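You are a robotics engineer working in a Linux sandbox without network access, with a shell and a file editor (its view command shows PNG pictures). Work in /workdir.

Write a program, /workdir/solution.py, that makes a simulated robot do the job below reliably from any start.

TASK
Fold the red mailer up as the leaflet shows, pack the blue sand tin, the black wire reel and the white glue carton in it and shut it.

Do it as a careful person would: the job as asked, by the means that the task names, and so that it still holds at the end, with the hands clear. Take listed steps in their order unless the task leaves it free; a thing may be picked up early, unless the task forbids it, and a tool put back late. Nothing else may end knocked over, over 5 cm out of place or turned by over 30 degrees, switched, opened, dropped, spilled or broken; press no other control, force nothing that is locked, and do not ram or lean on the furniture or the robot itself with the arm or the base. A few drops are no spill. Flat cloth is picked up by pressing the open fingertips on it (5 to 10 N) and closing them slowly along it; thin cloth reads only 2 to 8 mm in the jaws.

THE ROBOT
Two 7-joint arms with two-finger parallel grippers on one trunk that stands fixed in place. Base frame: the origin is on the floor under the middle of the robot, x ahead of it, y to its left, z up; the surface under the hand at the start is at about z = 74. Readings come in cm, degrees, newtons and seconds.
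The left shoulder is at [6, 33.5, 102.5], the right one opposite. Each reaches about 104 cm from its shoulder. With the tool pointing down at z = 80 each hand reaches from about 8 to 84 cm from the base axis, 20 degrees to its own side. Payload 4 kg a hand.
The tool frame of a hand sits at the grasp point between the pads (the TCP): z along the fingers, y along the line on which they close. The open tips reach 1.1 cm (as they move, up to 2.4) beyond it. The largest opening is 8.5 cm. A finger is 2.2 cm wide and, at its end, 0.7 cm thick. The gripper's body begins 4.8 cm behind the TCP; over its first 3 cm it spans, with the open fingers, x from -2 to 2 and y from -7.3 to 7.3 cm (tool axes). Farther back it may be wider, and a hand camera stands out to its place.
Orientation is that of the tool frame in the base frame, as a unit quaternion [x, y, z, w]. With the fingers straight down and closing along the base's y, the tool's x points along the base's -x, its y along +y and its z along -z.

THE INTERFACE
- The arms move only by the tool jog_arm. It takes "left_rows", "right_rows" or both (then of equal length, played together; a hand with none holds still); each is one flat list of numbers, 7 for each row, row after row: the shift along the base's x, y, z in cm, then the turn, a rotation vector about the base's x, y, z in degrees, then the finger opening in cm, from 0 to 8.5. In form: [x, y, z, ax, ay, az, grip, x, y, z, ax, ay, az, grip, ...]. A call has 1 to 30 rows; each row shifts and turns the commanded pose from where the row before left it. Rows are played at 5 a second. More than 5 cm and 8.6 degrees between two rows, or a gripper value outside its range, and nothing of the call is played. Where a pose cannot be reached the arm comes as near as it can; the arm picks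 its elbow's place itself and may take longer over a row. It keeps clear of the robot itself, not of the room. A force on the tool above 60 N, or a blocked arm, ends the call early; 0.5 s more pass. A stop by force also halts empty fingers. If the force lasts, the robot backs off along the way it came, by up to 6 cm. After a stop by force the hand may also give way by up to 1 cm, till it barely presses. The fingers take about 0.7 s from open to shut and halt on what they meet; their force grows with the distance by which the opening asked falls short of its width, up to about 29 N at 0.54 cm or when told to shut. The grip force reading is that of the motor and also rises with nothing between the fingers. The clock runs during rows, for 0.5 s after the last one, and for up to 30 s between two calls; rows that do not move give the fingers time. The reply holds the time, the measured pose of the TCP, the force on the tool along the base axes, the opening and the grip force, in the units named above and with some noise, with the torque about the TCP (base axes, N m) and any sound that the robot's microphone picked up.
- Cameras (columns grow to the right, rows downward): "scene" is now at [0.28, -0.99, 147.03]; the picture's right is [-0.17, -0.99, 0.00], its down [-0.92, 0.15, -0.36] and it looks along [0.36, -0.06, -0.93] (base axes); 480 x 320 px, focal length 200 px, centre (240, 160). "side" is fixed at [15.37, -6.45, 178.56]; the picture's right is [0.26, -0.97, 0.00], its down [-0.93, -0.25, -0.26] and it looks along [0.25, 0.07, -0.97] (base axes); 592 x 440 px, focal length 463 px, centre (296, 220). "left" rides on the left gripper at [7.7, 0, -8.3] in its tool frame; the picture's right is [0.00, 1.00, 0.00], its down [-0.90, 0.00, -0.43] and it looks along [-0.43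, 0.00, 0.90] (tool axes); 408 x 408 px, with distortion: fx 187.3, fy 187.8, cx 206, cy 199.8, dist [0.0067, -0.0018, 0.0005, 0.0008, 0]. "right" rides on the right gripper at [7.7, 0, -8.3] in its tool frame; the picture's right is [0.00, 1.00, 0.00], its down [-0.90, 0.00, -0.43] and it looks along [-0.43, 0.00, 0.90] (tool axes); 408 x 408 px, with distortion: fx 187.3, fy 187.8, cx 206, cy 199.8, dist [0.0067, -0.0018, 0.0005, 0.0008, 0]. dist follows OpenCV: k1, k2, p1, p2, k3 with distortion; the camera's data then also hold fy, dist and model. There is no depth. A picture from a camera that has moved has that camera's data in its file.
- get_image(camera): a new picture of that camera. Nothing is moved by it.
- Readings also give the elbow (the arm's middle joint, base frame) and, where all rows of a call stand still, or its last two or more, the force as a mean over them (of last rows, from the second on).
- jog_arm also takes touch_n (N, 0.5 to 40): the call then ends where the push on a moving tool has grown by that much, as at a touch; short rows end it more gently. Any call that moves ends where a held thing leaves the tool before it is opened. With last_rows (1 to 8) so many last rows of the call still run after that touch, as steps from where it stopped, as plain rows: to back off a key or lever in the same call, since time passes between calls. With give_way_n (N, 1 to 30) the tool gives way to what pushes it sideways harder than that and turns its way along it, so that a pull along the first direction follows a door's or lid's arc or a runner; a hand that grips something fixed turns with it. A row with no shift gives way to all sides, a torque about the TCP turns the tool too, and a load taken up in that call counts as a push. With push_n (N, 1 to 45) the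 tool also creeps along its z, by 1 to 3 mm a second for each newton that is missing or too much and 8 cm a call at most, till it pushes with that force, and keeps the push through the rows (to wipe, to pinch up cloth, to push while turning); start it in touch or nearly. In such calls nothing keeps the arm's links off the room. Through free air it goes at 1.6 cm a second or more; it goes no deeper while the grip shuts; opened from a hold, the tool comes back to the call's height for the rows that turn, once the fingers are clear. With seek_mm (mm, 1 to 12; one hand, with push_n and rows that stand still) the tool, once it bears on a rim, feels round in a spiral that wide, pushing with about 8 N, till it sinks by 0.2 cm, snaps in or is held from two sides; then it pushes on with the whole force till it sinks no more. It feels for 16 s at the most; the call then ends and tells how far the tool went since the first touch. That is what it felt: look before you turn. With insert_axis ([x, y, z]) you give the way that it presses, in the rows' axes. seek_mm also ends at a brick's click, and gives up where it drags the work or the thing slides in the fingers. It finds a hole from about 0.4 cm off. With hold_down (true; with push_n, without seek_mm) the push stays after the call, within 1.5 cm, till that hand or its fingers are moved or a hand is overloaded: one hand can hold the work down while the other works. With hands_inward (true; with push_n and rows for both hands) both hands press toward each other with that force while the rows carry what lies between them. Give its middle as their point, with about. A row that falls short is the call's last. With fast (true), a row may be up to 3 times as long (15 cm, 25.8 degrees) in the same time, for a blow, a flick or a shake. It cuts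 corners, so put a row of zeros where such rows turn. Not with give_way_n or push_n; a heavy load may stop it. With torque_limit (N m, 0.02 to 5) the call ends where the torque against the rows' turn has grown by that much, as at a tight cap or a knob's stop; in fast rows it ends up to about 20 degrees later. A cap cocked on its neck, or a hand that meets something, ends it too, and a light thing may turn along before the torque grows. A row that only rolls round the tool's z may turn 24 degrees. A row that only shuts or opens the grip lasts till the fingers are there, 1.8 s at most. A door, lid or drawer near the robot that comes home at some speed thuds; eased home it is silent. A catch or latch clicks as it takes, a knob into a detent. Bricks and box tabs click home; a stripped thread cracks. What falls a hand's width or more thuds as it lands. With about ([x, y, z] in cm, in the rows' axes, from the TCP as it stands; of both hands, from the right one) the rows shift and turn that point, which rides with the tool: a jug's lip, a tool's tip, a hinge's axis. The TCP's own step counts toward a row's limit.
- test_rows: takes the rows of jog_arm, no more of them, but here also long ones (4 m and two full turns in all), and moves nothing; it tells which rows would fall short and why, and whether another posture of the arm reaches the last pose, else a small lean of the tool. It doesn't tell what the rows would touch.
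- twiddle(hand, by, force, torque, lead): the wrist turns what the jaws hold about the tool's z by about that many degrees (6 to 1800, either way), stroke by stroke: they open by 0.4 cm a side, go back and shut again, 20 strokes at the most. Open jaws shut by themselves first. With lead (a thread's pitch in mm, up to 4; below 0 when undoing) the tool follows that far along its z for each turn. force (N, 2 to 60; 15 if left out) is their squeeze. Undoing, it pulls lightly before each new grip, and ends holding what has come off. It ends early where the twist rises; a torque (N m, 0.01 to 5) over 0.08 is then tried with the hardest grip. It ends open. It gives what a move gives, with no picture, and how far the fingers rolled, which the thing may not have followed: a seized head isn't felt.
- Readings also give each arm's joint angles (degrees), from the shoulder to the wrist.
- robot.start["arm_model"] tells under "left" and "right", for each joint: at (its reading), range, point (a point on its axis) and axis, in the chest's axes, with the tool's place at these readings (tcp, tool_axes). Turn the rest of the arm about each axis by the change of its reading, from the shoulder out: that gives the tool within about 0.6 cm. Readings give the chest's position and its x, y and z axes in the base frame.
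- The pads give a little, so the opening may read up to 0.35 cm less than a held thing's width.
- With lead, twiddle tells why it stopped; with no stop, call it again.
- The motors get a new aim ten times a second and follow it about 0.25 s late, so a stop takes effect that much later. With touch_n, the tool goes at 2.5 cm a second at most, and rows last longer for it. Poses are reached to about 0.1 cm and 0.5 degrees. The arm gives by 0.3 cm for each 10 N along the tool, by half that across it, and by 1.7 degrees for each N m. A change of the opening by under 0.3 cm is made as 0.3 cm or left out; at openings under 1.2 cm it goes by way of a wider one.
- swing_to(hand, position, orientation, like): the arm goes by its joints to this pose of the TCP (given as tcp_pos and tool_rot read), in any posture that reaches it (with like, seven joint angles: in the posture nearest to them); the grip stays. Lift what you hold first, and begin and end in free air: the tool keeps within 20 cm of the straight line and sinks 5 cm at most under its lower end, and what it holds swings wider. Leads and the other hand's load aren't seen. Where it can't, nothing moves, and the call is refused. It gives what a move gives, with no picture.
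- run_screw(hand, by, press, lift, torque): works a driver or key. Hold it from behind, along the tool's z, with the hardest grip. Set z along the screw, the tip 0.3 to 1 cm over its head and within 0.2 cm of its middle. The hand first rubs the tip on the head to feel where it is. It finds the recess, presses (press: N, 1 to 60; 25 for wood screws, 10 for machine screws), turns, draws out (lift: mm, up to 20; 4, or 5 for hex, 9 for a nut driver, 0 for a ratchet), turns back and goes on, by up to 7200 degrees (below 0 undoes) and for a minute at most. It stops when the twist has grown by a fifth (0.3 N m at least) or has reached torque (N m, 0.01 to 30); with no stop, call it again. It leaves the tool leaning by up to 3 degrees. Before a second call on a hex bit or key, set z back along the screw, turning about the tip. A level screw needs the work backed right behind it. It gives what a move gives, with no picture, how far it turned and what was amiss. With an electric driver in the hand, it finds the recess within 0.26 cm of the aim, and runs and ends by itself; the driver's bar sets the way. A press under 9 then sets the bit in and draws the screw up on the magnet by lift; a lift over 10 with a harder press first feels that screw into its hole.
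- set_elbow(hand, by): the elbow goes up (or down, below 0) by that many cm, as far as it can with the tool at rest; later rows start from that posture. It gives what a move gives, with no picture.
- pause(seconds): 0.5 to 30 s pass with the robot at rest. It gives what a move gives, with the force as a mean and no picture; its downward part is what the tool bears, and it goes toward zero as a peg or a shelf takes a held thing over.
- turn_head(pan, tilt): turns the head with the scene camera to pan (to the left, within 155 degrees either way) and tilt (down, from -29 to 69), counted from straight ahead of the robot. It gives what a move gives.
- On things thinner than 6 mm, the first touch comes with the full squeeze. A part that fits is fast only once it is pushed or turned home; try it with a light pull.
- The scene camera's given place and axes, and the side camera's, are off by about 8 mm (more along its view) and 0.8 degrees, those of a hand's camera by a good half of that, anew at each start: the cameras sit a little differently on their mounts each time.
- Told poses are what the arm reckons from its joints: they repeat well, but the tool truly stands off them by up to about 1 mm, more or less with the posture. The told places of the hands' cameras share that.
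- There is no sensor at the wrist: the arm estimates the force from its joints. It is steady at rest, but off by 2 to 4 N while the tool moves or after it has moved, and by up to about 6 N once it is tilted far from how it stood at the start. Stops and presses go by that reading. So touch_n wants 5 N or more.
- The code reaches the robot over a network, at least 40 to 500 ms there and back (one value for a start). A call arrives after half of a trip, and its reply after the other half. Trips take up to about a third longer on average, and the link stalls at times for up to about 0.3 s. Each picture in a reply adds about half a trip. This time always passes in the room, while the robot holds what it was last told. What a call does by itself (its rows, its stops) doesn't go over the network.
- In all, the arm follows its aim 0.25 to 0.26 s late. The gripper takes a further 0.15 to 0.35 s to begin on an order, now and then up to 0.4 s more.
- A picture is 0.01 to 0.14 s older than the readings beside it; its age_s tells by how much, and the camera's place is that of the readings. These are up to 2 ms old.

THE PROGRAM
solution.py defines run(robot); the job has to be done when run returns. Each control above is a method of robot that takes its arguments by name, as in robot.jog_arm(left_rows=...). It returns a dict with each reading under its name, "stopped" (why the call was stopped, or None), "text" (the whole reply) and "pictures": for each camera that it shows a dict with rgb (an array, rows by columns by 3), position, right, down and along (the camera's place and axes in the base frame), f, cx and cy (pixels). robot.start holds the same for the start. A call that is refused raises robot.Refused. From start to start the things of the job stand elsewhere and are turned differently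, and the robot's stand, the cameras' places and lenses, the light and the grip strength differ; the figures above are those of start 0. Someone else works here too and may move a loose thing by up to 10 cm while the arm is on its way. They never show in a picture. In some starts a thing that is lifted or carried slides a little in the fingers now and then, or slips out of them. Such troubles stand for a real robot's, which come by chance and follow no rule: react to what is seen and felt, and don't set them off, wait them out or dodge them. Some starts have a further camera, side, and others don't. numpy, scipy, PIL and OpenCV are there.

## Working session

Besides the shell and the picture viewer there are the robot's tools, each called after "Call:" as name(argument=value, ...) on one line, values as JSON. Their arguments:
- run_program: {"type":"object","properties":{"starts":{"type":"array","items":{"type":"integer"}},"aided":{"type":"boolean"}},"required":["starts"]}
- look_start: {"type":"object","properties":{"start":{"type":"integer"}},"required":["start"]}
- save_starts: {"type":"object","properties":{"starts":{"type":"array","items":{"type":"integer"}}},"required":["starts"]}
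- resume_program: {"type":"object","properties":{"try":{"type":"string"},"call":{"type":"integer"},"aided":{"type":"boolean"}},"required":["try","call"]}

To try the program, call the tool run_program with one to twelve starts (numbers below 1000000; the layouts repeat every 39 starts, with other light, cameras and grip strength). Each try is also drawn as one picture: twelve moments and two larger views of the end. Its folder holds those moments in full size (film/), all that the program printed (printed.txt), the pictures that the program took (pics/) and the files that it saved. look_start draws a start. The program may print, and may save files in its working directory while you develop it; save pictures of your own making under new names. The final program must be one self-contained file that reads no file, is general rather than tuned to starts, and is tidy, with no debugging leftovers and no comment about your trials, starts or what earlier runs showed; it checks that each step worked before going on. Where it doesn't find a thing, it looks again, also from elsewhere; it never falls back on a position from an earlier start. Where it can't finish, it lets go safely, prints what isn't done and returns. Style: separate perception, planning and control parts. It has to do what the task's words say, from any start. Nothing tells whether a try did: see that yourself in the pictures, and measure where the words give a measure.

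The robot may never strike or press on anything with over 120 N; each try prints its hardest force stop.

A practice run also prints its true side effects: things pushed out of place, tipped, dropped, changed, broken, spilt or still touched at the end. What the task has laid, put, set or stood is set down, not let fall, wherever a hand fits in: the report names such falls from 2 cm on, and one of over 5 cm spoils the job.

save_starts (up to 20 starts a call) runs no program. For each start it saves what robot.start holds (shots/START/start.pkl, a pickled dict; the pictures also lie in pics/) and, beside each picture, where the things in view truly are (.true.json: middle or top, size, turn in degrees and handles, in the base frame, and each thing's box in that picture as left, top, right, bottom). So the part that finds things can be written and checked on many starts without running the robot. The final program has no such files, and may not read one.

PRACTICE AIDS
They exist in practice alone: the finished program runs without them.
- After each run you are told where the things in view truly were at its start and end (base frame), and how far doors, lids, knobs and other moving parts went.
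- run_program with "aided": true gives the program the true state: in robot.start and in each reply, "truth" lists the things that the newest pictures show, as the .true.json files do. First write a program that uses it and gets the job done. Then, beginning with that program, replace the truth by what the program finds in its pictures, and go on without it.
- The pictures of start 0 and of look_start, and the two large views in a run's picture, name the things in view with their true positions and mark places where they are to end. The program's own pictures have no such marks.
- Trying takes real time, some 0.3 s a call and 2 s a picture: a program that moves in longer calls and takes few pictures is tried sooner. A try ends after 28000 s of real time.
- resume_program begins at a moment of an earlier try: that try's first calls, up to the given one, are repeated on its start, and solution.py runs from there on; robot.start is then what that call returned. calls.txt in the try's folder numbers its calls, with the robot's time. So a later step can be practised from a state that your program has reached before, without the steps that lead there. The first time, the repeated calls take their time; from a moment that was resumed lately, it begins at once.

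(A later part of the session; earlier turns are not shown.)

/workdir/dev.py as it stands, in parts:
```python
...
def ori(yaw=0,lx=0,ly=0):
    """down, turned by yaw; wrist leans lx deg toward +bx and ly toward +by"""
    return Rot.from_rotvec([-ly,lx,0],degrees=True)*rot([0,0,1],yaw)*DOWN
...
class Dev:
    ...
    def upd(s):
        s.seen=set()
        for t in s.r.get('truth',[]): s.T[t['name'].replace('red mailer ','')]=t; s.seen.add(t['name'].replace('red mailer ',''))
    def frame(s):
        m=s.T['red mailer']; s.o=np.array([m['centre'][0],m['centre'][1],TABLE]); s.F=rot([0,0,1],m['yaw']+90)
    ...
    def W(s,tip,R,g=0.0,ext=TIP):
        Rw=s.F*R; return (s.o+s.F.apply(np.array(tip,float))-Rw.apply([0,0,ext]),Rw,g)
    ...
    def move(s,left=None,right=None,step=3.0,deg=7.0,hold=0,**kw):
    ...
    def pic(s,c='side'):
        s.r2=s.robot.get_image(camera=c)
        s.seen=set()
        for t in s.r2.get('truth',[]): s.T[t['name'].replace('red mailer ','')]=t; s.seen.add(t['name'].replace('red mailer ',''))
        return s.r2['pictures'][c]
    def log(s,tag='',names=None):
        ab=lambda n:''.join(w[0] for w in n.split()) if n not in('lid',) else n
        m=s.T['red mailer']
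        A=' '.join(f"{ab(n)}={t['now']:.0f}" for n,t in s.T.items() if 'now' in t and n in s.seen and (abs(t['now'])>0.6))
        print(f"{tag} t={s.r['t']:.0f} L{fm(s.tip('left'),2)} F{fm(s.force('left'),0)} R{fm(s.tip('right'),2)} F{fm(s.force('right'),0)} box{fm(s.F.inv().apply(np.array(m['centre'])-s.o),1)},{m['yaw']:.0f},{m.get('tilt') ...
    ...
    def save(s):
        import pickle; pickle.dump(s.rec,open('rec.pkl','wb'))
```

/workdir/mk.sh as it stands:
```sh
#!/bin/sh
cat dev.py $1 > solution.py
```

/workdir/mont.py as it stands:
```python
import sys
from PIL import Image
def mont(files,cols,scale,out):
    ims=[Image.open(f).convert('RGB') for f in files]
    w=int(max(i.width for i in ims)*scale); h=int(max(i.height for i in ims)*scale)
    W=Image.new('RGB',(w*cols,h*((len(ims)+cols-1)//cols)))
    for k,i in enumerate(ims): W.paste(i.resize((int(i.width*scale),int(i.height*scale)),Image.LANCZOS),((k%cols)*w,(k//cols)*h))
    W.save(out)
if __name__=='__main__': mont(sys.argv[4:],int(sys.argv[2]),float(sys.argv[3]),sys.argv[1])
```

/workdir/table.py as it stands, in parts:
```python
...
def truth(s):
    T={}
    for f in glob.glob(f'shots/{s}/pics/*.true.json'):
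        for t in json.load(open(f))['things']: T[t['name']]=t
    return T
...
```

View /workdir/start0/pics/000_side.png

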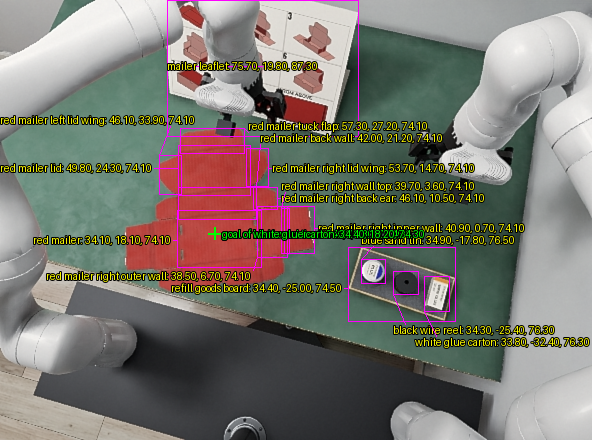

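```bash
cd /workdir && ls runs/003_start0/pics runs/014_start38 runs/014_start38/* && cat runs/014_start38/printed.txt && cat shots/0/pics/000_side.true.json | head -c 6000
```

```text
runs/014_start38/calls.txt
runs/014_start38/film.png
runs/014_start38/printed.txt
runs/014_start38/solution.py

runs/003_start0/pics:
000_left.json
000_left.png
000_right.json
000_right.png
000_scene.json
000_scene.png
000_side.json
000_side.png
002_left.json
002_left.png
004_left.json
004_left.png
007_left.json
007_left.png
009_left.json
009_left.png
011_left.json
011_left.png
014_left.json
014_left.png
016_left.json
016_left.png
017_side.json
017_side.png

runs/014_start38:
calls.txt
film
film.png
pics
printed.txt
solution.py

runs/014_start38/film:
00_0s.png
01_0s.png
02_6s.png
03_6s.png
04_6s.png
05_11s.png
06_11s.png
07_17s.png
08_17s.png
09_17s.png
10_17s.png
11_17s.png

runs/014_start38/pics:
000_left.json
000_left.png
000_right.json
000_right.png
000_scene.json
000_scene.png
000_side.json
000_side.png
OFF left 1.17 0.4
touchL t=8 L(1.55,-2.44,0.28) F(-10,5,25) R(-13.60,-2.50,0.36) F(0,1,1) box(0.0,0.0,0.1),-84,0 
OFF right 0.58 0.9
 lift 0 t=10 L(1.93,-2.47,0.27) F(-5,3,23) R(-11.91,-2.34,0.28) F(-8,0,3) box(0.6,-0.1,0.1),-84,0 
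OFF right 0.59 0.9
 lift 10 t=11 L(1.94,-2.47,0.26) F(-5,3,23) R(-11.82,-2.33,1.04) F(-7,0,-1) box(0.6,-0.1,0.1),-84,0 fw=7
 lift 20 t=13 L(1.95,-2.47,0.26) F(-5,3,23) R(-11.09,-2.39,2.21) F(0,0,1) box(0.6,-0.1,0.1),-84,0 
 lift 30 t=14 L(1.95,-2.47,0.26) F(-5,3,23) R(-10.59,-2.35,2.95) F(-1,0,1) box(0.6,-0.1,0.1),-84,0 
 lift 40 t=15 L(1.95,-2.47,0.26) F(-5,3,23) R(-10.10,-2.41,3.62) F(0,0,-1) box(0.6,-0.1,0.1),-84,0 
 lift 50 t=17 L(1.95,-2.47,0.26) F(-5,3,23) R(-9.35,-2.37,4.09) F(0,0,-2) box(0.7,-0.1,0.1),-84,0 
{"time_s": 0.0, "things": [{"name": "red mailer", "centre": [34.1, 18.1, 74.1], "size": [18.6, 11.3, 0.3], "yaw": -68.0, "tilt": 0, "foot_top_z": [74.0, 74.3], "box": [177, 210, 261, 267]}, {"name": "blue sand tin", "centre": [34.9, -17.8, 76.5], "size": [5.0, 5.0, 3.1], "yaw": 176.0, "tilt": 0, "foot_top_z": [75.0, 78.1], "box": [361, 259, 385, 283]}, {"name": "red mailer inside", "top": [34.4, 18.2, 74.3], "size": [14.2, 8.6], "yaw": -68.0}, {"name": "black wire reel", "centre": [34.3, -25.4, 76.3], "size": [4.8, 4.8, 2.6], "yaw": 176.0, "tilt": 0, "foot_top_z": [75.0, 77.6], "box": [393, 271, 418, 294]}, {"name": "white glue carton", "centre": [33.8, -32.4, 76.3], "size": [6.6, 3.2, 2.6], "yaw": 176.0, "tilt": 0, "foot_top_z": [75.0, 77.6], "box": [424, 276, 449, 311]}, {"name": "red mailer right lid wing", "centre": [53.7, 14.7, 74.1], "handles": [[55.5, 13.3, 74.1]], "moves": "turns", "axis": [-0.93, -0.37, 0.0], "pivot": [52.7, 16.6, 74.1], "now": 0.0, "shut_open": [90.0, 0.0], "box": [246, 148, 268, 186]}, {"name": "red mailer right back ear", "centre": [46.1, 10.5, 74.1], "handles": [[46.4, 8.5, 74.1]], "moves": "turns", "axis": [-0.93, -0.37, 0.0], "pivot": [45.4, 12.9, 74.1], "now": 0.0, "shut_open": [90.0, 0.0], "box": [253, 187, 277, 209]}, {"name":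 "red mailer lid", "centre": [49.8, 24.3, 74.1], "moves": "turns", "axis": [0.37, -0.93, 0.0], "pivot": [44.7, 22.3, 74.1], "now": -0.0, "shut_open": [90.0, 0.0], "box": [178, 145, 250, 195]}, {"name": "mailer leaflet", "centre": [75.7, 19.8, 87.3], "size": [42.0, 19.3, 26.5], "yaw": -92.0, "tilt": 0, "foot_top_z": [74.0, 100.5], "box": [167, 0, 358, 136]}, {"name": "red mailer back wall", "centre": [42.0, 21.2, 74.1], "moves": "turns", "axis": [0.37, -0.93, 0.0], "pivot": [39.3, 20.1, 74.1], "now": -0.0, "shut_open": [90.0, 0.0], "box": [178, 187, 256, 219]}, {"name": "red mailer tuck flap", "centre": [57.3, 27.2, 74.1], "handles": [[58.9, 27.9, 74.1]], "moves": "turns", "axis": [0.37, -0.93, 0.0], "pivot": [54.9, 26.3, 74.1], "now": -0.0, "shut_open": [90.0, 0.0], "box": [180, 128, 244, 153]}, {"name": "red mailer right outer wall", "centre": [38.5, 6.7, 74.1], "moves": "turns", "axis": [-0.93, -0.37, 0.0], "pivot": [37.5, 9.4, 74.1], "now": -0.0, "shut_open": [90.0, 0.0], "box": [257, 206, 287, 257]}, {"name": "red mailer right wall top", "centre": [39.7, 3.6, 74.1], "moves": "turns", "axis": [-0.93, -0.37, 0.0], "pivot": [39.6, 4.0, 74.1], "now": 0.0, "shut_open": [90.0, 0.0], "box": [281, 208, 289, 253]}, {"name": "red mailer right inner wall", "centre": [40.9, 0.7, 74.1], "handles": [[41.7, -1.2, 74.1]], "moves": "turns", "axis": [-0.93, -0.37, 0.0], "pivot": [39.8, 3.3, 74.1], "now": 0.0, "shut_open": [90.0, 0.0], "box": [284, 206, 314, 253]}, {"name": "red mailer left lid wing", "centre": [46.1, 33.9, 74.1], "handles": [[46.5, 36.2, 74.1]], "moves": "turns", "axis": [0.93, 0.37, 0.0], "pivot": [46.7, 31.8, 74.1], "now": 0.0, "shut_open": [90.0, 0.0], "box": [159, 155, 181, 194]}, {"name": "refill goods board", "centre": [34.4, -25.0, 74.5], "size": [10.0, 22.0, 1.0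], "yaw": 176.0, "tilt": 0, "foot_top_z": [74.0, 75.0], "box": [348, 247, 455, 321]}]}
```

```bash
cd /workdir && python3 - <<'E'
from table import truth
for s in range(39):
    T=truth(s); m=T['red mailer']; b=T.get('refill goods board'); l=T.get('mailer leaflet')
    print(s,m['centre'][:2],m['yaw']+90,'board',b and b['centre'][:2],b and b['yaw'],'leaf',l and l['centre'][:2],l and l['yaw'])
E
```

```text
0 [34.1, 18.1] 22.0 board [34.4, -25.0] 176.0 leaf [75.7, 19.8] -92.0
1 [50.2, 17.8] 18.0 board [53.6, -21.8] -174.0 leaf None None
2 [62.6, 13.9] 4.0 board None None leaf None None
3 [43.4, 2.7] -8.0 board [44.3, -28.3] -63.0 leaf None None
4 [41.6, 12.5] -33.0 board [43.2, -24.7] -144.0 leaf None None
5 [60.2, 13.9] 13.0 board [66.3, -23.4] 93.0 leaf None None
6 [51.7, 13.5] -9.0 board [62.8, -24.6] 170.0 leaf None None
7 [50.5, 16.6] -15.0 board None None leaf None None
8 [30.5, 4.7] 0.0 board None None leaf [75.6, 11.3] -90.0
9 [35.8, 6.2] -11.0 board None None leaf [80.7, 7.9] -89.0
10 [39.2, 12.2] 20.0 board [38.4, -17.4] 64.0 leaf None None
11 [34.1, 13.3] 18.0 board [39.4, -17.4] -88.0 leaf [75.3, 12.8] -91.0
12 [45.3, 14.0] 17.0 board [41.2, -22.5] 152.0 leaf None None
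13 [31.9, 16.1] -2.0 board [33.3, -20.1] 178.0 leaf [75.6, 12.6] -91.0
14 [44.3, 15.8] 4.0 board [41.6, -21.4] 173.0 leaf None None
15 [53.4, 11.8] 20.0 board [48.7, -22.8] -174.0 leaf None None
16 [39.6, 1.0] 23.0 board None None leaf None None
17 [52.2, 8.0] -30.0 board None None leaf None None
18 [43.0, 19.0] -5.0 board [45.1, -26.2] 100.0 leaf None None
19 [39.1, 12.7] -35.0 board [42.8, -26.3] 140.0 leaf None None
20 [39.6, 7.7] -5.0 board [44.5, -31.6] -14.0 leaf None None
21 [44.9, 11.8] 19.0 board [43.9, -19.8] 98.0 leaf None None
22 [32.6, 15.4] 6.0 board [37.3, -14.8] -67.0 leaf [75.1, 10.3] -90.0
23 [44.8, 16.0] 11.0 board None None leaf None None
24 [52.6, 14.1] -24.0 board [48.6, -22.3] -178.0 leaf None None
25 [45.3, 17.6] 20.0 board [40.5, -24.1] -158.0 leaf None None
26 [34.8, 16.7] 5.0 board [34.0, -16.4] 94.0 leaf [75.0, 14.5] -90.0
27 [43.8, 11.2] -34.0 board [53.3, -22.2] -179.0 leaf None None
28 [61.8, 15.1] -14.0 board [63.8, -22.4] 144.0 leaf None None
29 [33.9, 10.3] -16.0 board None None leaf [76.2, 11.1] -87.0
30 [40.4, 3.6] 5.0 board [48.2, -24.7] -96.0 leaf None None
31 [33.2, 9.3] -4.0 board [34.6, -19.9] 78.0 leaf [76.2, 13.5] -91.0
32 [49.2, 16.8] -8.0 board [62.6, -21.5] -13.0 leaf None None
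33 [36.5, 18.9] -22.0 board [41.2, -21.4] 176.0 leaf [80.0, 14.5] -90.0
34 [63.1, 10.1] -26.0 board [66.9, -25.1] 8.0 leaf None None
35 [32.3, 10.2] -33.0 board [36.7, -19.5] 77.0 leaf None None
36 [34.9, -0.7] 20.0 board [44.4, -30.2] 88.0 leaf None None
37 [34.4, 10.9] 29.0 board [35.2, -19.3] -93.0 leaf None None
38 [54.8, 10.7] 6.0 board [53.5, -24.2] -40.0 leaf None None
```

```bash
cd /workdir && python3 mont.py v/a.png 3 0.9 runs/003_start0/pics/0{04,07,09,11,14,16}_left.png && sed -n 1,12p runs/010_start38/printed.txt && tail -22 runs/010_start38/solution.py
```

```text
touchL t=5 L(1.02,-0.06,0.65) F(-3,3,10) R(-3.28,-50.39,21.22) F(0,0,0) box(0.0,0.0,0.1),-84,0 
OFF left 0.54 0.7
drag t=9 L(-7.65,0.04,0.62) F(2,2,9) R(-3.27,-50.39,21.21) F(-1,0,0) box(-4.8,-0.4,0.1),-83,0 
OFF left 0.79 0.4
hold t=14 L(1.99,3.00,0.59) F(-7,4,18) R(0.69,-50.03,21.23) F(0,0,0) box(0.0,0.0,0.1),-83,0 
STOP ["right hand out of reach, approached as far as the arm can: row 15 (row 15: the arm would meet the robot's body; short by 1.0 cm and 2.0 degrees)"]
STOP ["right hand out of reach, approached as far as the arm can: row 1 (row 1: the arm would meet the robot's body; short by 2.7 cm and 2.0 degrees)"]
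STOP ["right hand out of reach, approached as far as the arm can: row 2 (row 2: the arm would meet the robot's body; short by 0.4 cm and 0.0 degrees)"]
under t=21 L(2.01,2.99,0.59) F(-7,4,18) R(-12.55,-9.40,15.27) F(1,2,0) box(0.0,0.0,0.1),-83,0 
STOP ["right hand out of reach, approached as far as the arm can: row 1 (row 1: the arm would meet the robot's body; short by 1.0 cm and 1.0 degrees)"]
up 15 t=22 L(2.01,2.99,0.59) F(-7,4,18) R(-12.61,-9.44,15.26) F(1,1,0) box(0.0,0.0,0.1),-83,0 
STOP ["right hand out of reach, approached as far as the arm can: row 1 (row 1: the arm would meet the robot's body; short by 1.0 cm and 1.0 degrees)"]
    RL=ori(0,18,22); Y=-2.5
    d.move(left=W([1,0,15],RL))
    d.move(left=W([1,0,1.0],RL))
    d.move(left=W([1,0,0.2],RL),step=0.2); d.log('touchL')
    d.move(left=W([-8,0,0.2],RL),step=0.5); d.log('drag')
    d.move(left=W([-8,0,2],RL),step=0.5); d.frame()
    d.move(left=W([2,3,2],RL)); d.move(left=W([2,3,-0.2],RL),step=0.3); d.log('hold')
    Y=-3
    def P(a,r=4.8,lean=None):
        a=np.radians(a); n=np.array([-np.sin(a),0,-np.cos(a)]); u=np.array([-np.cos(a),0,np.sin(a)])
        return np.array([-5.65,Y,0.15])+r*u+n*0.75
    R=lambda a: ori(90,min(-5,-60+a*0.5),-10)
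    d.move(right=W([-15,Y,15],R(0)))
    d.move(right=W([-14,Y,-1.5],R(0)))
    d.move(right=W(P(-8),R(0)),step=0.5); d.log('under'); d.pic('right'); d.pic('side')
    last=0
    for A in (15,30,60,90,110,130):
        d.move(right=[W(P(a),R(a)) for a in range(0,A+1,5)],step=1); d.log(f'up {A}')
        d.move(right=[W(P(a),R(a)) for a in range(A,-6,-5)],step=1); d.log(f'  rel')
    d.r=robot.pause(seconds=5); d.upd(); d.log('5s')
    d.r=robot.pause(seconds=20); d.upd(); d.log('20s')
    d.pic('right'); d.log()
```

View /workdir/v/a.png

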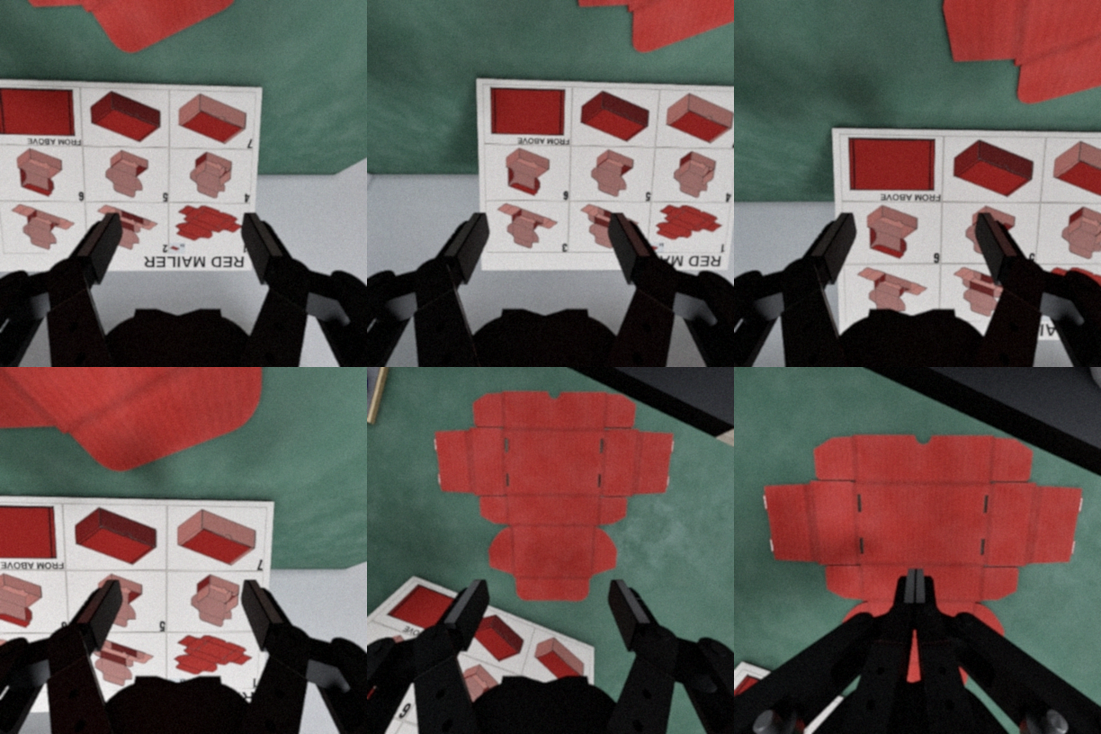

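```bash
cd /workdir && for r in 008 009 011; do echo == $r; grep -v OFF runs/${r}_start38/printed.txt | cut -c1-150 | head -24; sed -n '/^def run/,$p' runs/${r}_start38/solution.py | head -22; done
```

```text
== 008
touchL t=9 L(4.06,-2.46,0.44) F(-8,5,14) R(-13.45,-2.42,1.11) F(-1,0,1) box(0.0,-0.1,0.1),-84,0 
in t=13 L(4.30,-2.51,0.43) F(-4,2,13) R(-12.13,-2.38,0.17) F(-6,1,4) box(0.4,0.0,0.2),-84,0 
 lift t=14 L(4.31,-2.51,0.43) F(-4,2,13) R(-12.12,-2.38,0.21) F(-5,1,1) box(0.4,0.0,0.2),-84,0 
 lift t=15 L(4.31,-2.51,0.43) F(-4,2,13) R(-12.15,-2.42,0.42) F(-5,1,0) box(0.4,0.0,0.2),-84,0 fw=2
 lift t=16 L(4.32,-2.52,0.44) F(-4,2,13) R(-12.12,-2.40,0.79) F(-4,2,-1) box(0.4,0.0,0.3),-84,1 fw=2 bw=1
 lift t=18 L(4.37,-2.52,0.45) F(-3,2,13) R(-12.03,-2.42,1.27) F(-6,2,-2) box(0.5,-0.2,0.4),-84,3 fw=3 bw=3
 lift t=19 L(4.47,-2.54,0.46) F(-1,1,13) R(-11.92,-2.38,1.59) F(-9,2,1) box(0.5,-0.1,0.5),-84,4 fw=4 bw=4
 lift t=21 L(4.59,-2.52,0.45) F(1,0,12) R(-11.70,-2.40,2.00) F(-10,1,1) box(0.7,-0.1,0.6),-84,4 fw=5 bw=4
def run(robot):
    d=Dev(robot); d.frame(); W=d.W
    RL=ori(0,10,20); RR=ori(0,0,0); Y=-2.5
    d.move(left=W([4,Y,15],RL),right=W([-13.5,Y,15],RR))
    d.move(left=W([4,Y,1.0],RL),right=W([-13.5,Y,1.0],RR))
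    d.move(left=W([4,Y,-0.4],RL),step=0.2); d.log('touchL')
    half,pre,z0=1.1,0.6,0.0
    d.move(right=W([-13.5,Y,z0],RR),step=0.2)
    d.move(right=W([-11.42-half+pre,Y,z0],RR),step=0.2); d.log(f'in')
    for a in (2,4,8,14,20,28):
        d.move(right=W([-5.65-half+pre-5.77*np.cos(np.radians(a)),Y,z0+5.8*np.sin(np.radians(a))*(1-a/100)],RR),step=0.1); d.log(' lift')
    if d.T['front wall']['now']<6: return
    d.move(right=W([-5.65-half-3.8,Y,2],RR),step=0.3); d.log('x')
    d.move(right=W([-14,Y,2],RR),step=0.5); d.log('back')
    d.move(right=W([-14,Y,0.3],RR),step=0.5)
    d.move(right=[W([-5.65-half-4.5,Y,0.3],RR),W([-5.65-half-2.5,Y,2],RR)],step=0.5); d.log('60')
    d.move(right=W([-14,Y,2],RR),step=0.5); d.log('back')
    d.move(right=W([-14,Y,0.8],RR),step=0.5)
    d.move(right=[W([-5.65-half-3,Y,0.8],RR),W([-5.65-half,Y,4],RR)],step=0.5); d.log('90')
    d.move(right=W([-14,Y,2],RR),step=0.5); d.log('back')
    d.r=robot.pause(seconds=5); d.upd(); d.log('5s')
    d.r=robot.pause(seconds=20); d.upd(); d.log('20s')
== 009
touchL t=8 L(-0.92,-2.59,0.59) F(-6,6,18) R(-13.45,-2.49,1.08) F(1,0,0) box(0.0,-0.1,0.1),-84,0 
in t=11 L(-0.65,-2.59,0.60) F(-3,4,16) R(-12.19,-2.42,0.10) F(-10,0,2) box(0.4,-0.1,0.1),-84,0 
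 lift t=12 L(-0.65,-2.59,0.60) F(-3,4,17) R(-12.16,-2.43,0.19) F(-8,1,0) box(0.4,-0.1,0.1),-84,0 fw=1
 lift t=13 L(-0.64,-2.59,0.60) F(-2,4,16) R(-12.14,-2.43,0.38) F(-7,2,-1) box(0.4,-0.1,0.1),-84,0 fw=3
 lift t=14 L(-0.63,-2.60,0.60) F(-2,3,16) R(-12.12,-2.44,0.70) F(-7,2,-2) box(0.4,-0.1,0.1),-84,0 fw=6
 lift t=16 L(-0.62,-2.60,0.60) F(-2,3,16) R(-12.07,-2.47,1.08) F(-7,2,-3) box(0.4,-0.1,0.1),-84,0 fw=9
 lift t=18 L(-0.62,-2.60,0.60) F(-2,3,17) R(-11.51,-2.49,1.73) F(-1,2,-2) box(0.4,-0.1,0.1),-84,0 
 lift t=19 L(-0.62,-2.60,0.60) F(-2,3,16) R(-11.13,-2.50,2.06) F(-2,1,1) box(0.4,-0.1,0.1),-84,0 
def run(robot):
    d=Dev(robot); d.frame(); W=d.W
    RL=ori(0,18,22); RR=ori(0,0,0); Y=-2.5
    d.move(left=W([-1,Y,15],RL),right=W([-13.5,Y,15],RR))
    d.move(left=W([-1,Y,1.0],RL),right=W([-13.5,Y,1.0],RR))
    d.move(left=W([-1,Y,-0.3],RL),step=0.2); d.log('touchL')
    half,pre,z0=1.1,0.6,0.0
    d.move(right=W([-13.5,Y,z0],RR),step=0.2)
    d.move(right=W([-11.42-half+pre,Y,z0],RR),step=0.2); d.log(f'in')
    for a in (2,4,8,14,20,28):
        d.move(right=W([-5.65-half+pre-5.77*np.cos(np.radians(a)),Y,z0+5.8*np.sin(np.radians(a))*(1-a/100)],RR),step=0.1); d.log(' lift')
    if d.T['front wall']['now']<6: return
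    d.move(right=W([-5.65-half-3.8,Y,2],RR),step=0.3); d.log('x')
    d.move(right=W([-14,Y,2],RR),step=0.5); d.log('back')
    d.move(right=W([-14,Y,0.3],RR),step=0.5)
    d.move(right=[W([-5.65-half-4.5,Y,0.3],RR),W([-5.65-half-2.5,Y,2],RR)],step=0.5); d.log('60')
    d.move(right=W([-14,Y,2],RR),step=0.5); d.log('back')
    d.move(right=W([-14,Y,0.8],RR),step=0.5)
    d.move(right=[W([-5.65-half-3,Y,0.8],RR),W([-5.65-half,Y,4],RR)],step=0.5); d.log('90')
    d.move(right=W([-14,Y,2],RR),step=0.5); d.log('back')
    d.r=robot.pause(seconds=5); d.upd(); d.log('5s')
    d.r=robot.pause(seconds=20); d.upd(); d.log('20s')
== 011
touchL t=5 L(1.07,-0.06,0.62) F(-4,4,14) R(-3.29,-50.39,21.22) F(-1,0,-1) box(0.0,0.0,0.1),-84,0 
drag t=8 L(-5.99,-0.02,0.59) F(3,1,11) R(-3.27,-50.39,21.21) F(-1,2,-1) box(-4.2,-0.4,0.1),-84,0 
hold t=13 L(2.01,3.01,0.59) F(-5,5,21) R(1.06,-50.05,21.23) F(-1,2,-1) box(0.0,0.0,0.1),-84,0 
under t=21 L(2.02,3.00,0.59) F(-5,5,20) R(-12.58,-2.92,-1.84) F(-15,0,6) box(0.1,0.0,0.1),-84,0 
up 20 t=23 L(2.02,3.00,0.59) F(-5,5,21) R(-12.48,-3.24,-0.62) F(-23,8,-13) box(0.1,0.0,0.1),-84,0 
STOP stopped in row 5 (right hand): the force on the tool passed its limit at 65 N (the readings are from after the stop); the commanded pose is now t
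  rel t=25 L(2.08,2.98,0.64) F(-2,2,6) R(-12.52,-3.20,-0.91) F(-4,-1,7) box(0.1,-0.1,0.1),-84,0 
STOP stopped in row 5 (right hand): the force on the tool passed its limit at 69 N (the readings are from after the stop); the commanded pose is now t
def run(robot):
    d=Dev(robot); d.frame(); W=d.W
    RL=ori(0,18,22); Y=-2.5
    d.move(left=W([1,0,15],RL))
    d.move(left=W([1,0,1.0],RL))
    d.move(left=W([1,0,0.0],RL),step=0.2); d.log('touchL')
    d.move(left=W([-6.5,0,0.0],RL),step=0.5); d.log('drag')
    d.move(left=W([-6.5,0,2],RL),step=0.5); d.frame()
    d.move(left=W([2,3,2],RL)); d.move(left=W([2,3,-0.3],RL),step=0.3); d.log('hold')
    Y=-3
    def P(a,r=4.8,lean=None):
        a=np.radians(a); n=np.array([-np.sin(a),0,-np.cos(a)]); u=np.array([-np.cos(a),0,np.sin(a)])
        return np.array([-5.65,Y,0.15])+r*u+n*0.75
    R=lambda a: ori(90,min(-3,-32+max(0,a-40)*0.5),-10)
    d.move(right=W([-15,Y,10],R(0)))
    d.move(right=W([-14,Y,-2.0],R(0)))
    d.move(right=W([-11.6,Y,-2.0],R(0)),step=0.5); d.log('under'); d.pic('right'); d.pic('side')
    for A in (20,40,70,90,110,130):
        if d.move(right=[W(P(a,4.2),R(a)) for a in range(-20,A+1,10)],step=1): return
        d.log(f'up {A}')
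        d.move(right=[W(P(a,4.2),R(a)) for a in range(A,-21,-10)],step=1); d.log(f'  rel')
    d.r=robot.pause(seconds=10); d.upd(); d.log('10s')
```

```bash
cd /workdir && for r in 012_start38 013_start38 013_start30; do echo == $r; grep -v OFF runs/${r}/printed.txt | cut -c1-150 | head -24; done;  sed -n '/^def run/,$p' runs/013_start38/solution.py
```

```text
== 012_start38
touchL t=8 L(-0.91,-2.60,0.58) F(-10,9,28) R(-13.48,-2.52,-0.04) F(0,1,1) box(0.0,-0.1,0.1),-84,0 
 lift 0 t=10 L(-0.36,-2.65,0.55) F(1,5,25) R(-11.83,-2.38,-0.03) F(-11,0,2) box(0.7,-0.1,0.1),-85,0 
 lift 5 t=12 L(-0.36,-2.65,0.55) F(1,5,25) R(-11.81,-2.37,0.36) F(-9,0,0) box(0.7,-0.1,0.1),-85,0 fw=4
 lift 10 t=13 L(-0.35,-2.65,0.55) F(1,5,25) R(-11.77,-2.39,0.78) F(-9,1,-1) box(0.7,-0.1,0.1),-85,0 fw=8
 lift 15 t=14 L(-0.35,-2.65,0.55) F(1,5,25) R(-11.67,-2.39,1.23) F(-12,0,-1) box(0.7,-0.1,0.1),-85,0 fw=12
 lift 22 t=15 L(-0.31,-2.66,0.55) F(1,5,24) R(-11.46,-2.44,1.95) F(-12,-2,-2) box(0.8,-0.2,0.1),-85,0 fw=19
 lift 30 t=17 L(-0.29,-2.69,0.55) F(1,5,24) R(-11.11,-2.42,2.74) F(-13,-2,-1) box(0.8,-0.2,0.1),-85,0 fw=28
x t=18 L(-0.29,-2.69,0.55) F(2,5,24) R(-11.08,-2.43,2.78) F(-14,-2,0) box(0.8,-0.2,0.1),-85,0 fw=28
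back t=19 L(-0.28,-2.69,0.55) F(1,5,25) R(-12.87,-2.52,2.81) F(-1,2,2) box(0.8,-0.2,0.1),-85,0 fw=9
up 60 t=23 L(0.13,-2.61,0.55) F(7,4,23) R(-8.55,-2.36,3.69) F(-6,4,-1) box(2.6,-0.2,0.1),-86,0 low=1 fw=44 row=1
  rel t=25 L(0.13,-2.62,0.55) F(7,4,24) R(-12.85,-2.47,1.12) F(1,0,0) box(2.6,-0.2,0.1),-86,0 low=1 fw=18 row=1
up 90 t=29 L(0.12,-2.62,0.57) F(8,4,23) R(-6.54,-2.41,4.56) F(-11,1,3) box(2.6,-0.2,0.1),-86,0 low=1 fw=68 row=1
  rel t=32 L(0.11,-2.62,0.55) F(5,4,25) R(-12.86,-2.55,1.09) F(1,0,0) box(2.6,-0.2,0.1),-86,0 low=1 fw=32 row=1
up 110 t=37 L(0.10,-2.60,0.61) F(15,4,22) R(-5.48,-2.04,4.62) F(-20,-2,8) box(2.5,-0.2,0.1),-86,0 low=1 fw=79 row=1
  rel t=40 L(0.11,-2.64,0.57) F(6,4,24) R(-12.82,-2.53,1.19) F(0,1,-1) box(2.5,-0.2,0.1),-86,0 low=1 fw=38 row=1
STOP ['right hand out of reach, approached as far as the arm can: row 24 (row 24: joint 7 at its end (1 is at the shoulder); short by 0.5 cm and 0.0 d
up 130 t=45 L(0.10,-2.61,0.62) F(16,3,21) R(-5.50,-2.05,4.64) F(-22,-3,7) box(2.5,-0.2,0.1),-86,0 low=1 fw=79 row=1
STOP ['right hand out of reach, approached as far as the arm can: row 2 (row 2: joint 7 at its end (1 is at the shoulder); short by 0.9 cm and 2.0 deg
  rel t=46 L(0.10,-2.60,0.63) F(18,2,20) R(-5.18,-1.85,4.56) F(-27,2,11) box(2.5,-0.2,0.1),-86,0 low=1 fw=82 row=1
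10s t=57 L(0.13,-2.58,0.60) F(19,2,20) R(-5.14,-1.87,4.54) F(-26,2,10) box(2.6,-0.2,0.1),-86,0 low=1 fw=82 row=1
== 013_start38
STOP ['left hand out of reach, approached as far as the arm can: row 15 (row 15: joint 7 at its end (1 is at the shoulder); short by 0.8 cm and 4.0 de
STOP ['left hand out of reach, approached as far as the arm can: row 1 (row 1: joint 7 at its end (1 is at the shoulder); short by 2.3 cm and 3.0 degr
touchL t=18 L(1.23,3.63,1.61) F(-2,-1,1) R(-13.20,-2.32,0.46) F(0,-1,3) box(0.0,0.0,0.1),-84,0 
 lift 0 t=20 L(1.32,3.61,1.63) F(-3,-1,2) R(-10.61,-2.39,0.47) F(-4,2,4) box(1.4,0.0,0.2),-83,0 
 lift 10 t=22 L(1.33,3.61,1.62) F(-3,-1,2) R(-10.50,-2.38,1.33) F(1,2,0) box(1.5,-0.1,0.2),-83,0 
 lift 20 t=23 L(1.33,3.61,1.63) F(-3,-1,2) R(-10.26,-2.35,2.22) F(0,2,1) box(1.5,-0.1,0.2),-83,0 
 lift 30 t=24 L(1.33,3.61,1.63) F(-3,-1,2) R(-9.79,-2.43,2.95) F(1,1,0) box(1.5,-0.1,0.2),-83,0 
 lift 40 t=26 L(1.33,3.61,1.63) F(-3,-1,2) R(-9.22,-2.32,3.61) F(1,1,1) box(1.5,-0.1,0.2),-83,0 
 lift 50 t=27 L(1.33,3.61,1.63) F(-3,-1,2) R(-8.55,-2.38,4.06) F(-1,0,-1) box(1.5,-0.1,0.2),-83,0 
== 013_start30
press t=5 L(0.03,-0.08,-1.01) F(-2,1,8) R(13.50,-42.33,22.86) F(0,1,0) box(0.0,0.0,0.1),-85,0 
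drag +5y t=8 L(0.06,4.65,-1.07) F(1,-4,7) R(13.50,-42.34,22.85) F(0,1,0) box(0.1,2.4,0.1),-86,0 
rot20 t=10 L(0.10,4.92,-1.07) F(2,-1,9) R(13.48,-42.34,22.87) F(0,0,-1) box(0.1,2.4,0.1),-86,0 
drag fast t=12 L(2.94,9.69,-1.04) F(-2,-5,4) R(13.48,-42.35,22.86) F(0,0,-1) box(2.1,4.6,0.1),-87,0 
press closed t=16 L(3.04,9.96,0.28) F(-1,0,11) R(13.48,-42.34,22.86) F(-1,1,-1) box(2.1,4.7,0.1),-87,0 
drag +5y t=19 L(3.13,14.62,0.30) F(0,-6,7) R(13.49,-42.35,22.86) F(-2,2,-1) box(2.3,7.4,0.2),-87,0 
STOP ['left hand out of reach, approached as far as the arm can: row 16 (row 16: joint 7 at its end (1 is at the shoulder); short by 0.3 cm and 6.0 de
[47.93, -4.16, 87.42] [-0.039, 0.999, 0.002, 0.0]
STOP stopped in row 2 (left hand): the arm was blocked; the commanded pose is now the measured one
[47.77, -3.9, 87.25] [-0.085, 0.996, 0.003, -0.001]
STOP stopped in row 2 (left hand): the arm was blocked (upper arm on something outside); the commanded pose is now the measured one
[47.77, -3.81, 87.15] [-0.102, 0.995, 0.003, 0.0]
STOP ['left hand out of reach, approached as far as the arm can: row 5 (row 5: joint 6, 7 at its end (1 is at the shoulder); short by 1.8 cm and 6.0 d
def run(robot):
    d=Dev(robot); d.frame(); W=d.W
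    x=d.o[0]
    if x>54:
        RL=ori(-90,0,28); RR=ori(90,0,-28); Y=-2.5
        d.move(left=W([1.5,Y,15],RL),right=W([-13.5,Y,15],RR))
        d.move(left=W([1.5,Y,1.0],RL),right=W([-13.5,Y,1],RR))
        d.move(left=W([1.5,Y,-0.9],RL),right=W([-13.5,Y,0.42],RR),step=0.3); d.log('touchL')
        for a in (0,10,20,30,40,50):
            d.move(right=W([-5.65-5.77*np.cos(np.radians(a))-0.65+1.2,Y,0.42+5.8*np.sin(np.radians(a))*(1-a/300)],RR),step=0.25); d.log(f' lift {a}')
        if d.T['front wall']['now']<6: return
        def ex(): return d.F.inv().apply(np.array(d.T['red mailer']['centre'])-d.o)[0]
        d.move(right=[W([-13,Y,4],RR),W([-13,Y,0.7],RR)]); d.log('rel')
        def P(a,r=4.5):
            a=np.radians(a); return np.array([-5.65+ex()+0.2,Y,0.15+0.5])+r*np.array([-np.cos(a),0,np.sin(a)])+np.array([-0.8,0,0.1])
        d.move(right=[W([-11,Y,0.9],RR),W([-9.5,Y,2],RR)]+[W(P(a),RR) for a in range(50,91,10)],step=0.7); d.log('up 90')
        for A in (110,130,150,165,180):
            d.move(right=[W(P(a),RR) for a in range(90,A+1,5)],step=0.7); d.log(f'up {A}')
            d.move(right=[W(P(a),RR) for a in range(A,59,-10)],step=1); d.log(f'  rel')
        d.r=robot.pause(seconds=15); d.upd(); d.log('15s')
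        d.pic('right')
    else:
        RL=ori(0,0,0)
        d.move(left=W([0,0,15],RL,8.5,1.1))
        d.move(left=W([0,0,1],RL,8.5,1.1))
        d.move(left=W([0,0,-0.1],RL,8.5,1.1),step=0.3); d.log('press')
        d.move(left=W([0,5,-0.1],RL,8.5,1.1),step=0.5); d.log('drag +5y')
        d.move(left=W([0,5,-0.1],ori(20),8.5,1.1),deg=2); d.log('rot20')
        d.move(left=W([3,10,-0.1],ori(20),8.5,1.1),step=1.5); d.log('drag fast')
        d.move(left=W([3,10,2],ori(20),8.5,1.1)); d.move(left=W([3,10,2],ori(20),0),hold=4)
        d.move(left=W([3,10,-0.1],ori(20),0),step=0.3); d.log('press closed')
        d.move(left=W([3,15,-0.1],ori(20),0),step=0.5); d.log('drag +5y')
        d.move(left=W([3,15,15],ori(20),0))
        # photos of the right hand
        for k,(yaw,g) in enumerate(((0,0),(90,0),(90,8.5))):
            d.move(right=W([6,-4,12],ori(yaw),g,0),left=W([6,12,14],ori(-90,0,65),8.5,0),hold=3); d.pic('left'); print(d.r['right_tcp_pos'],d.r['right_tool_rot'])
        d.move(left=W([6,22,25],ori(-90,0,20),8.5,0))
```

```bash
cd /workdir && cat > e1.py <<'E'
def cs(a): a=np.radians(a); return np.cos(a),np.sin(a)
def run(robot):
    d=Dev(robot); d.frame(); W=d.W
    x=d.o[0]
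    if x>54:
        RL=ori(0,18,22); RR=ori(0,0,0); Y=-2.5
        d.move(left=W([-1,Y,15],RL),right=W([-13.5,Y,15],RR))
        d.move(left=W([-1,Y,1.0],RL),right=W([-13.5,Y,1],RR))
        d.move(left=W([-1,Y,-0.9],RL),right=W([-13.5,Y,-0.05],RR),step=0.4); d.log('touchL')
        A=lambda a,pre,h:W([-5.65-5.77*cs(a)[0]-1.1+pre,Y,-h+5.8*cs(a)[1]],RR)
        d.move(right=A(0,1.3,0.05),step=0.5); d.log('in')
        d.move(right=[A(a,1.3,0.05) for a in (8,16,24,32)]); d.log('lift')
        d.move(right=[W([-13.5,Y,3],RR),W([-13.5,Y,0.1],RR)]); d.log('rel')
        if d.T['front wall']['now']<5: return
        RL=ori(0,15,28)
        d.move(left=[W([-1,Y,2],ori(0,18,22)),W([2.5,0,2],RL)]); d.frame()
        d.move(left=W([2.5,0,-1.0],RL),step=0.5)
        d.move(right=[A(10,0.9,0.9)]+[A(a,1.0,1.0) for a in range(20,61,10)]); d.log('60')
        d.move(right=[A(a,1.0,1.0) for a in range(70,91,10)]); d.log('90')
        def P(a,r=4.7):
            c,s=cs(a); return W([-5.65-r*c-0.15*s-1.1+1.0*s,Y,0.15+r*s-0.15*c+0.8*c],RR)
        RR=ori(0,-8,-10)
        d.move(right=[P(90),P(60),P(40)]); d.log(' rel')
        for B in (110,130,145,160,175,190):
            d.move(right=[P(a) for a in range(50,B+1,5)]); d.log(f'up {B}')
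            d.move(right=[P(a) for a in range(B,39,-10)],step=1); d.log(f'  rel')
        d.r=robot.pause(seconds=15); d.upd(); d.log('15s')
        d.pic('right')
    else:
        RH=ori(0,0,-25); RP=ori(0,0,0); X=0
        d.move(right=W([X,5,15],RH),left=W([X,23.2,15],RP))
        d.move(right=W([X,5,1],RH),left=W([X,23.2,1],RP))
        d.move(right=W([X,5,-0.8],RH),left=W([X,23.2,-0.05],RP),step=0.4); d.log('touch')
        A=lambda a,pre,h:W([X,15.5+5.85*cs(a)[0]+0.72-pre,-h+5.85*cs(a)[1]],RP)
        d.move(left=A(0,0.7,0.05),step=0.5); d.log('in')
        d.move(left=[A(a,0.7,0.05) for a in (8,16,24)]); d.log('lift')
        d.move(left=[A(a,0.7,0.05) for a in (32,40,48)]); d.log('lift')
        d.move(left=[W([X,23.2,4],RP),W([X,23.2,0.1],RP)]); d.log('rel')
        d.move(right=[W([X,5,2],RH),W([X,-1,2],RH)]); d.frame()
        d.move(right=W([X,-1,-0.8],RH),step=0.5)
        def C(t1,t23,r=4.5):
            p=np.array([9.32,0.15]); 
            for L,a in ((5.8,t1),(0.68,t1+t23/2),(r,t1+t23)): p=p+L*np.array(cs(a))
            c,s=cs(t1+t23); p=p+0.15*np.array([s,-c])
            if t1+t23<90: p=p+(5.55-r)*np.array([c,s])-[0,5.55-r]
            return W([X,p[0]+0.72*np.clip(s*3,-1,1)-0.3*s,max(p[1],0.1)],RP)
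        d.move(left=[C(0,12),C(3,25),C(8,40),C(14,55),C(20,70)]); d.log('90')
        d.move(left=[C(30,80),C(40,90)]); d.log('130')
        d.move(left=[C(50,100),C(55,112),C(60,120)]); d.log('180')
        d.move(left=[C(62,135),C(64,150)]); d.log('214')
        d.move(left=[C(64,165),C(64,180)]); d.log('244'); d.pic('left')
        d.move(left=[C(64,165),C(64,150),C(60,120),C(50,100),C(40,80),C(25,60)]); d.log('rel'); d.pic('left')
    d.save()
E
./mk.sh e1.py
```

```text
(no output)
```

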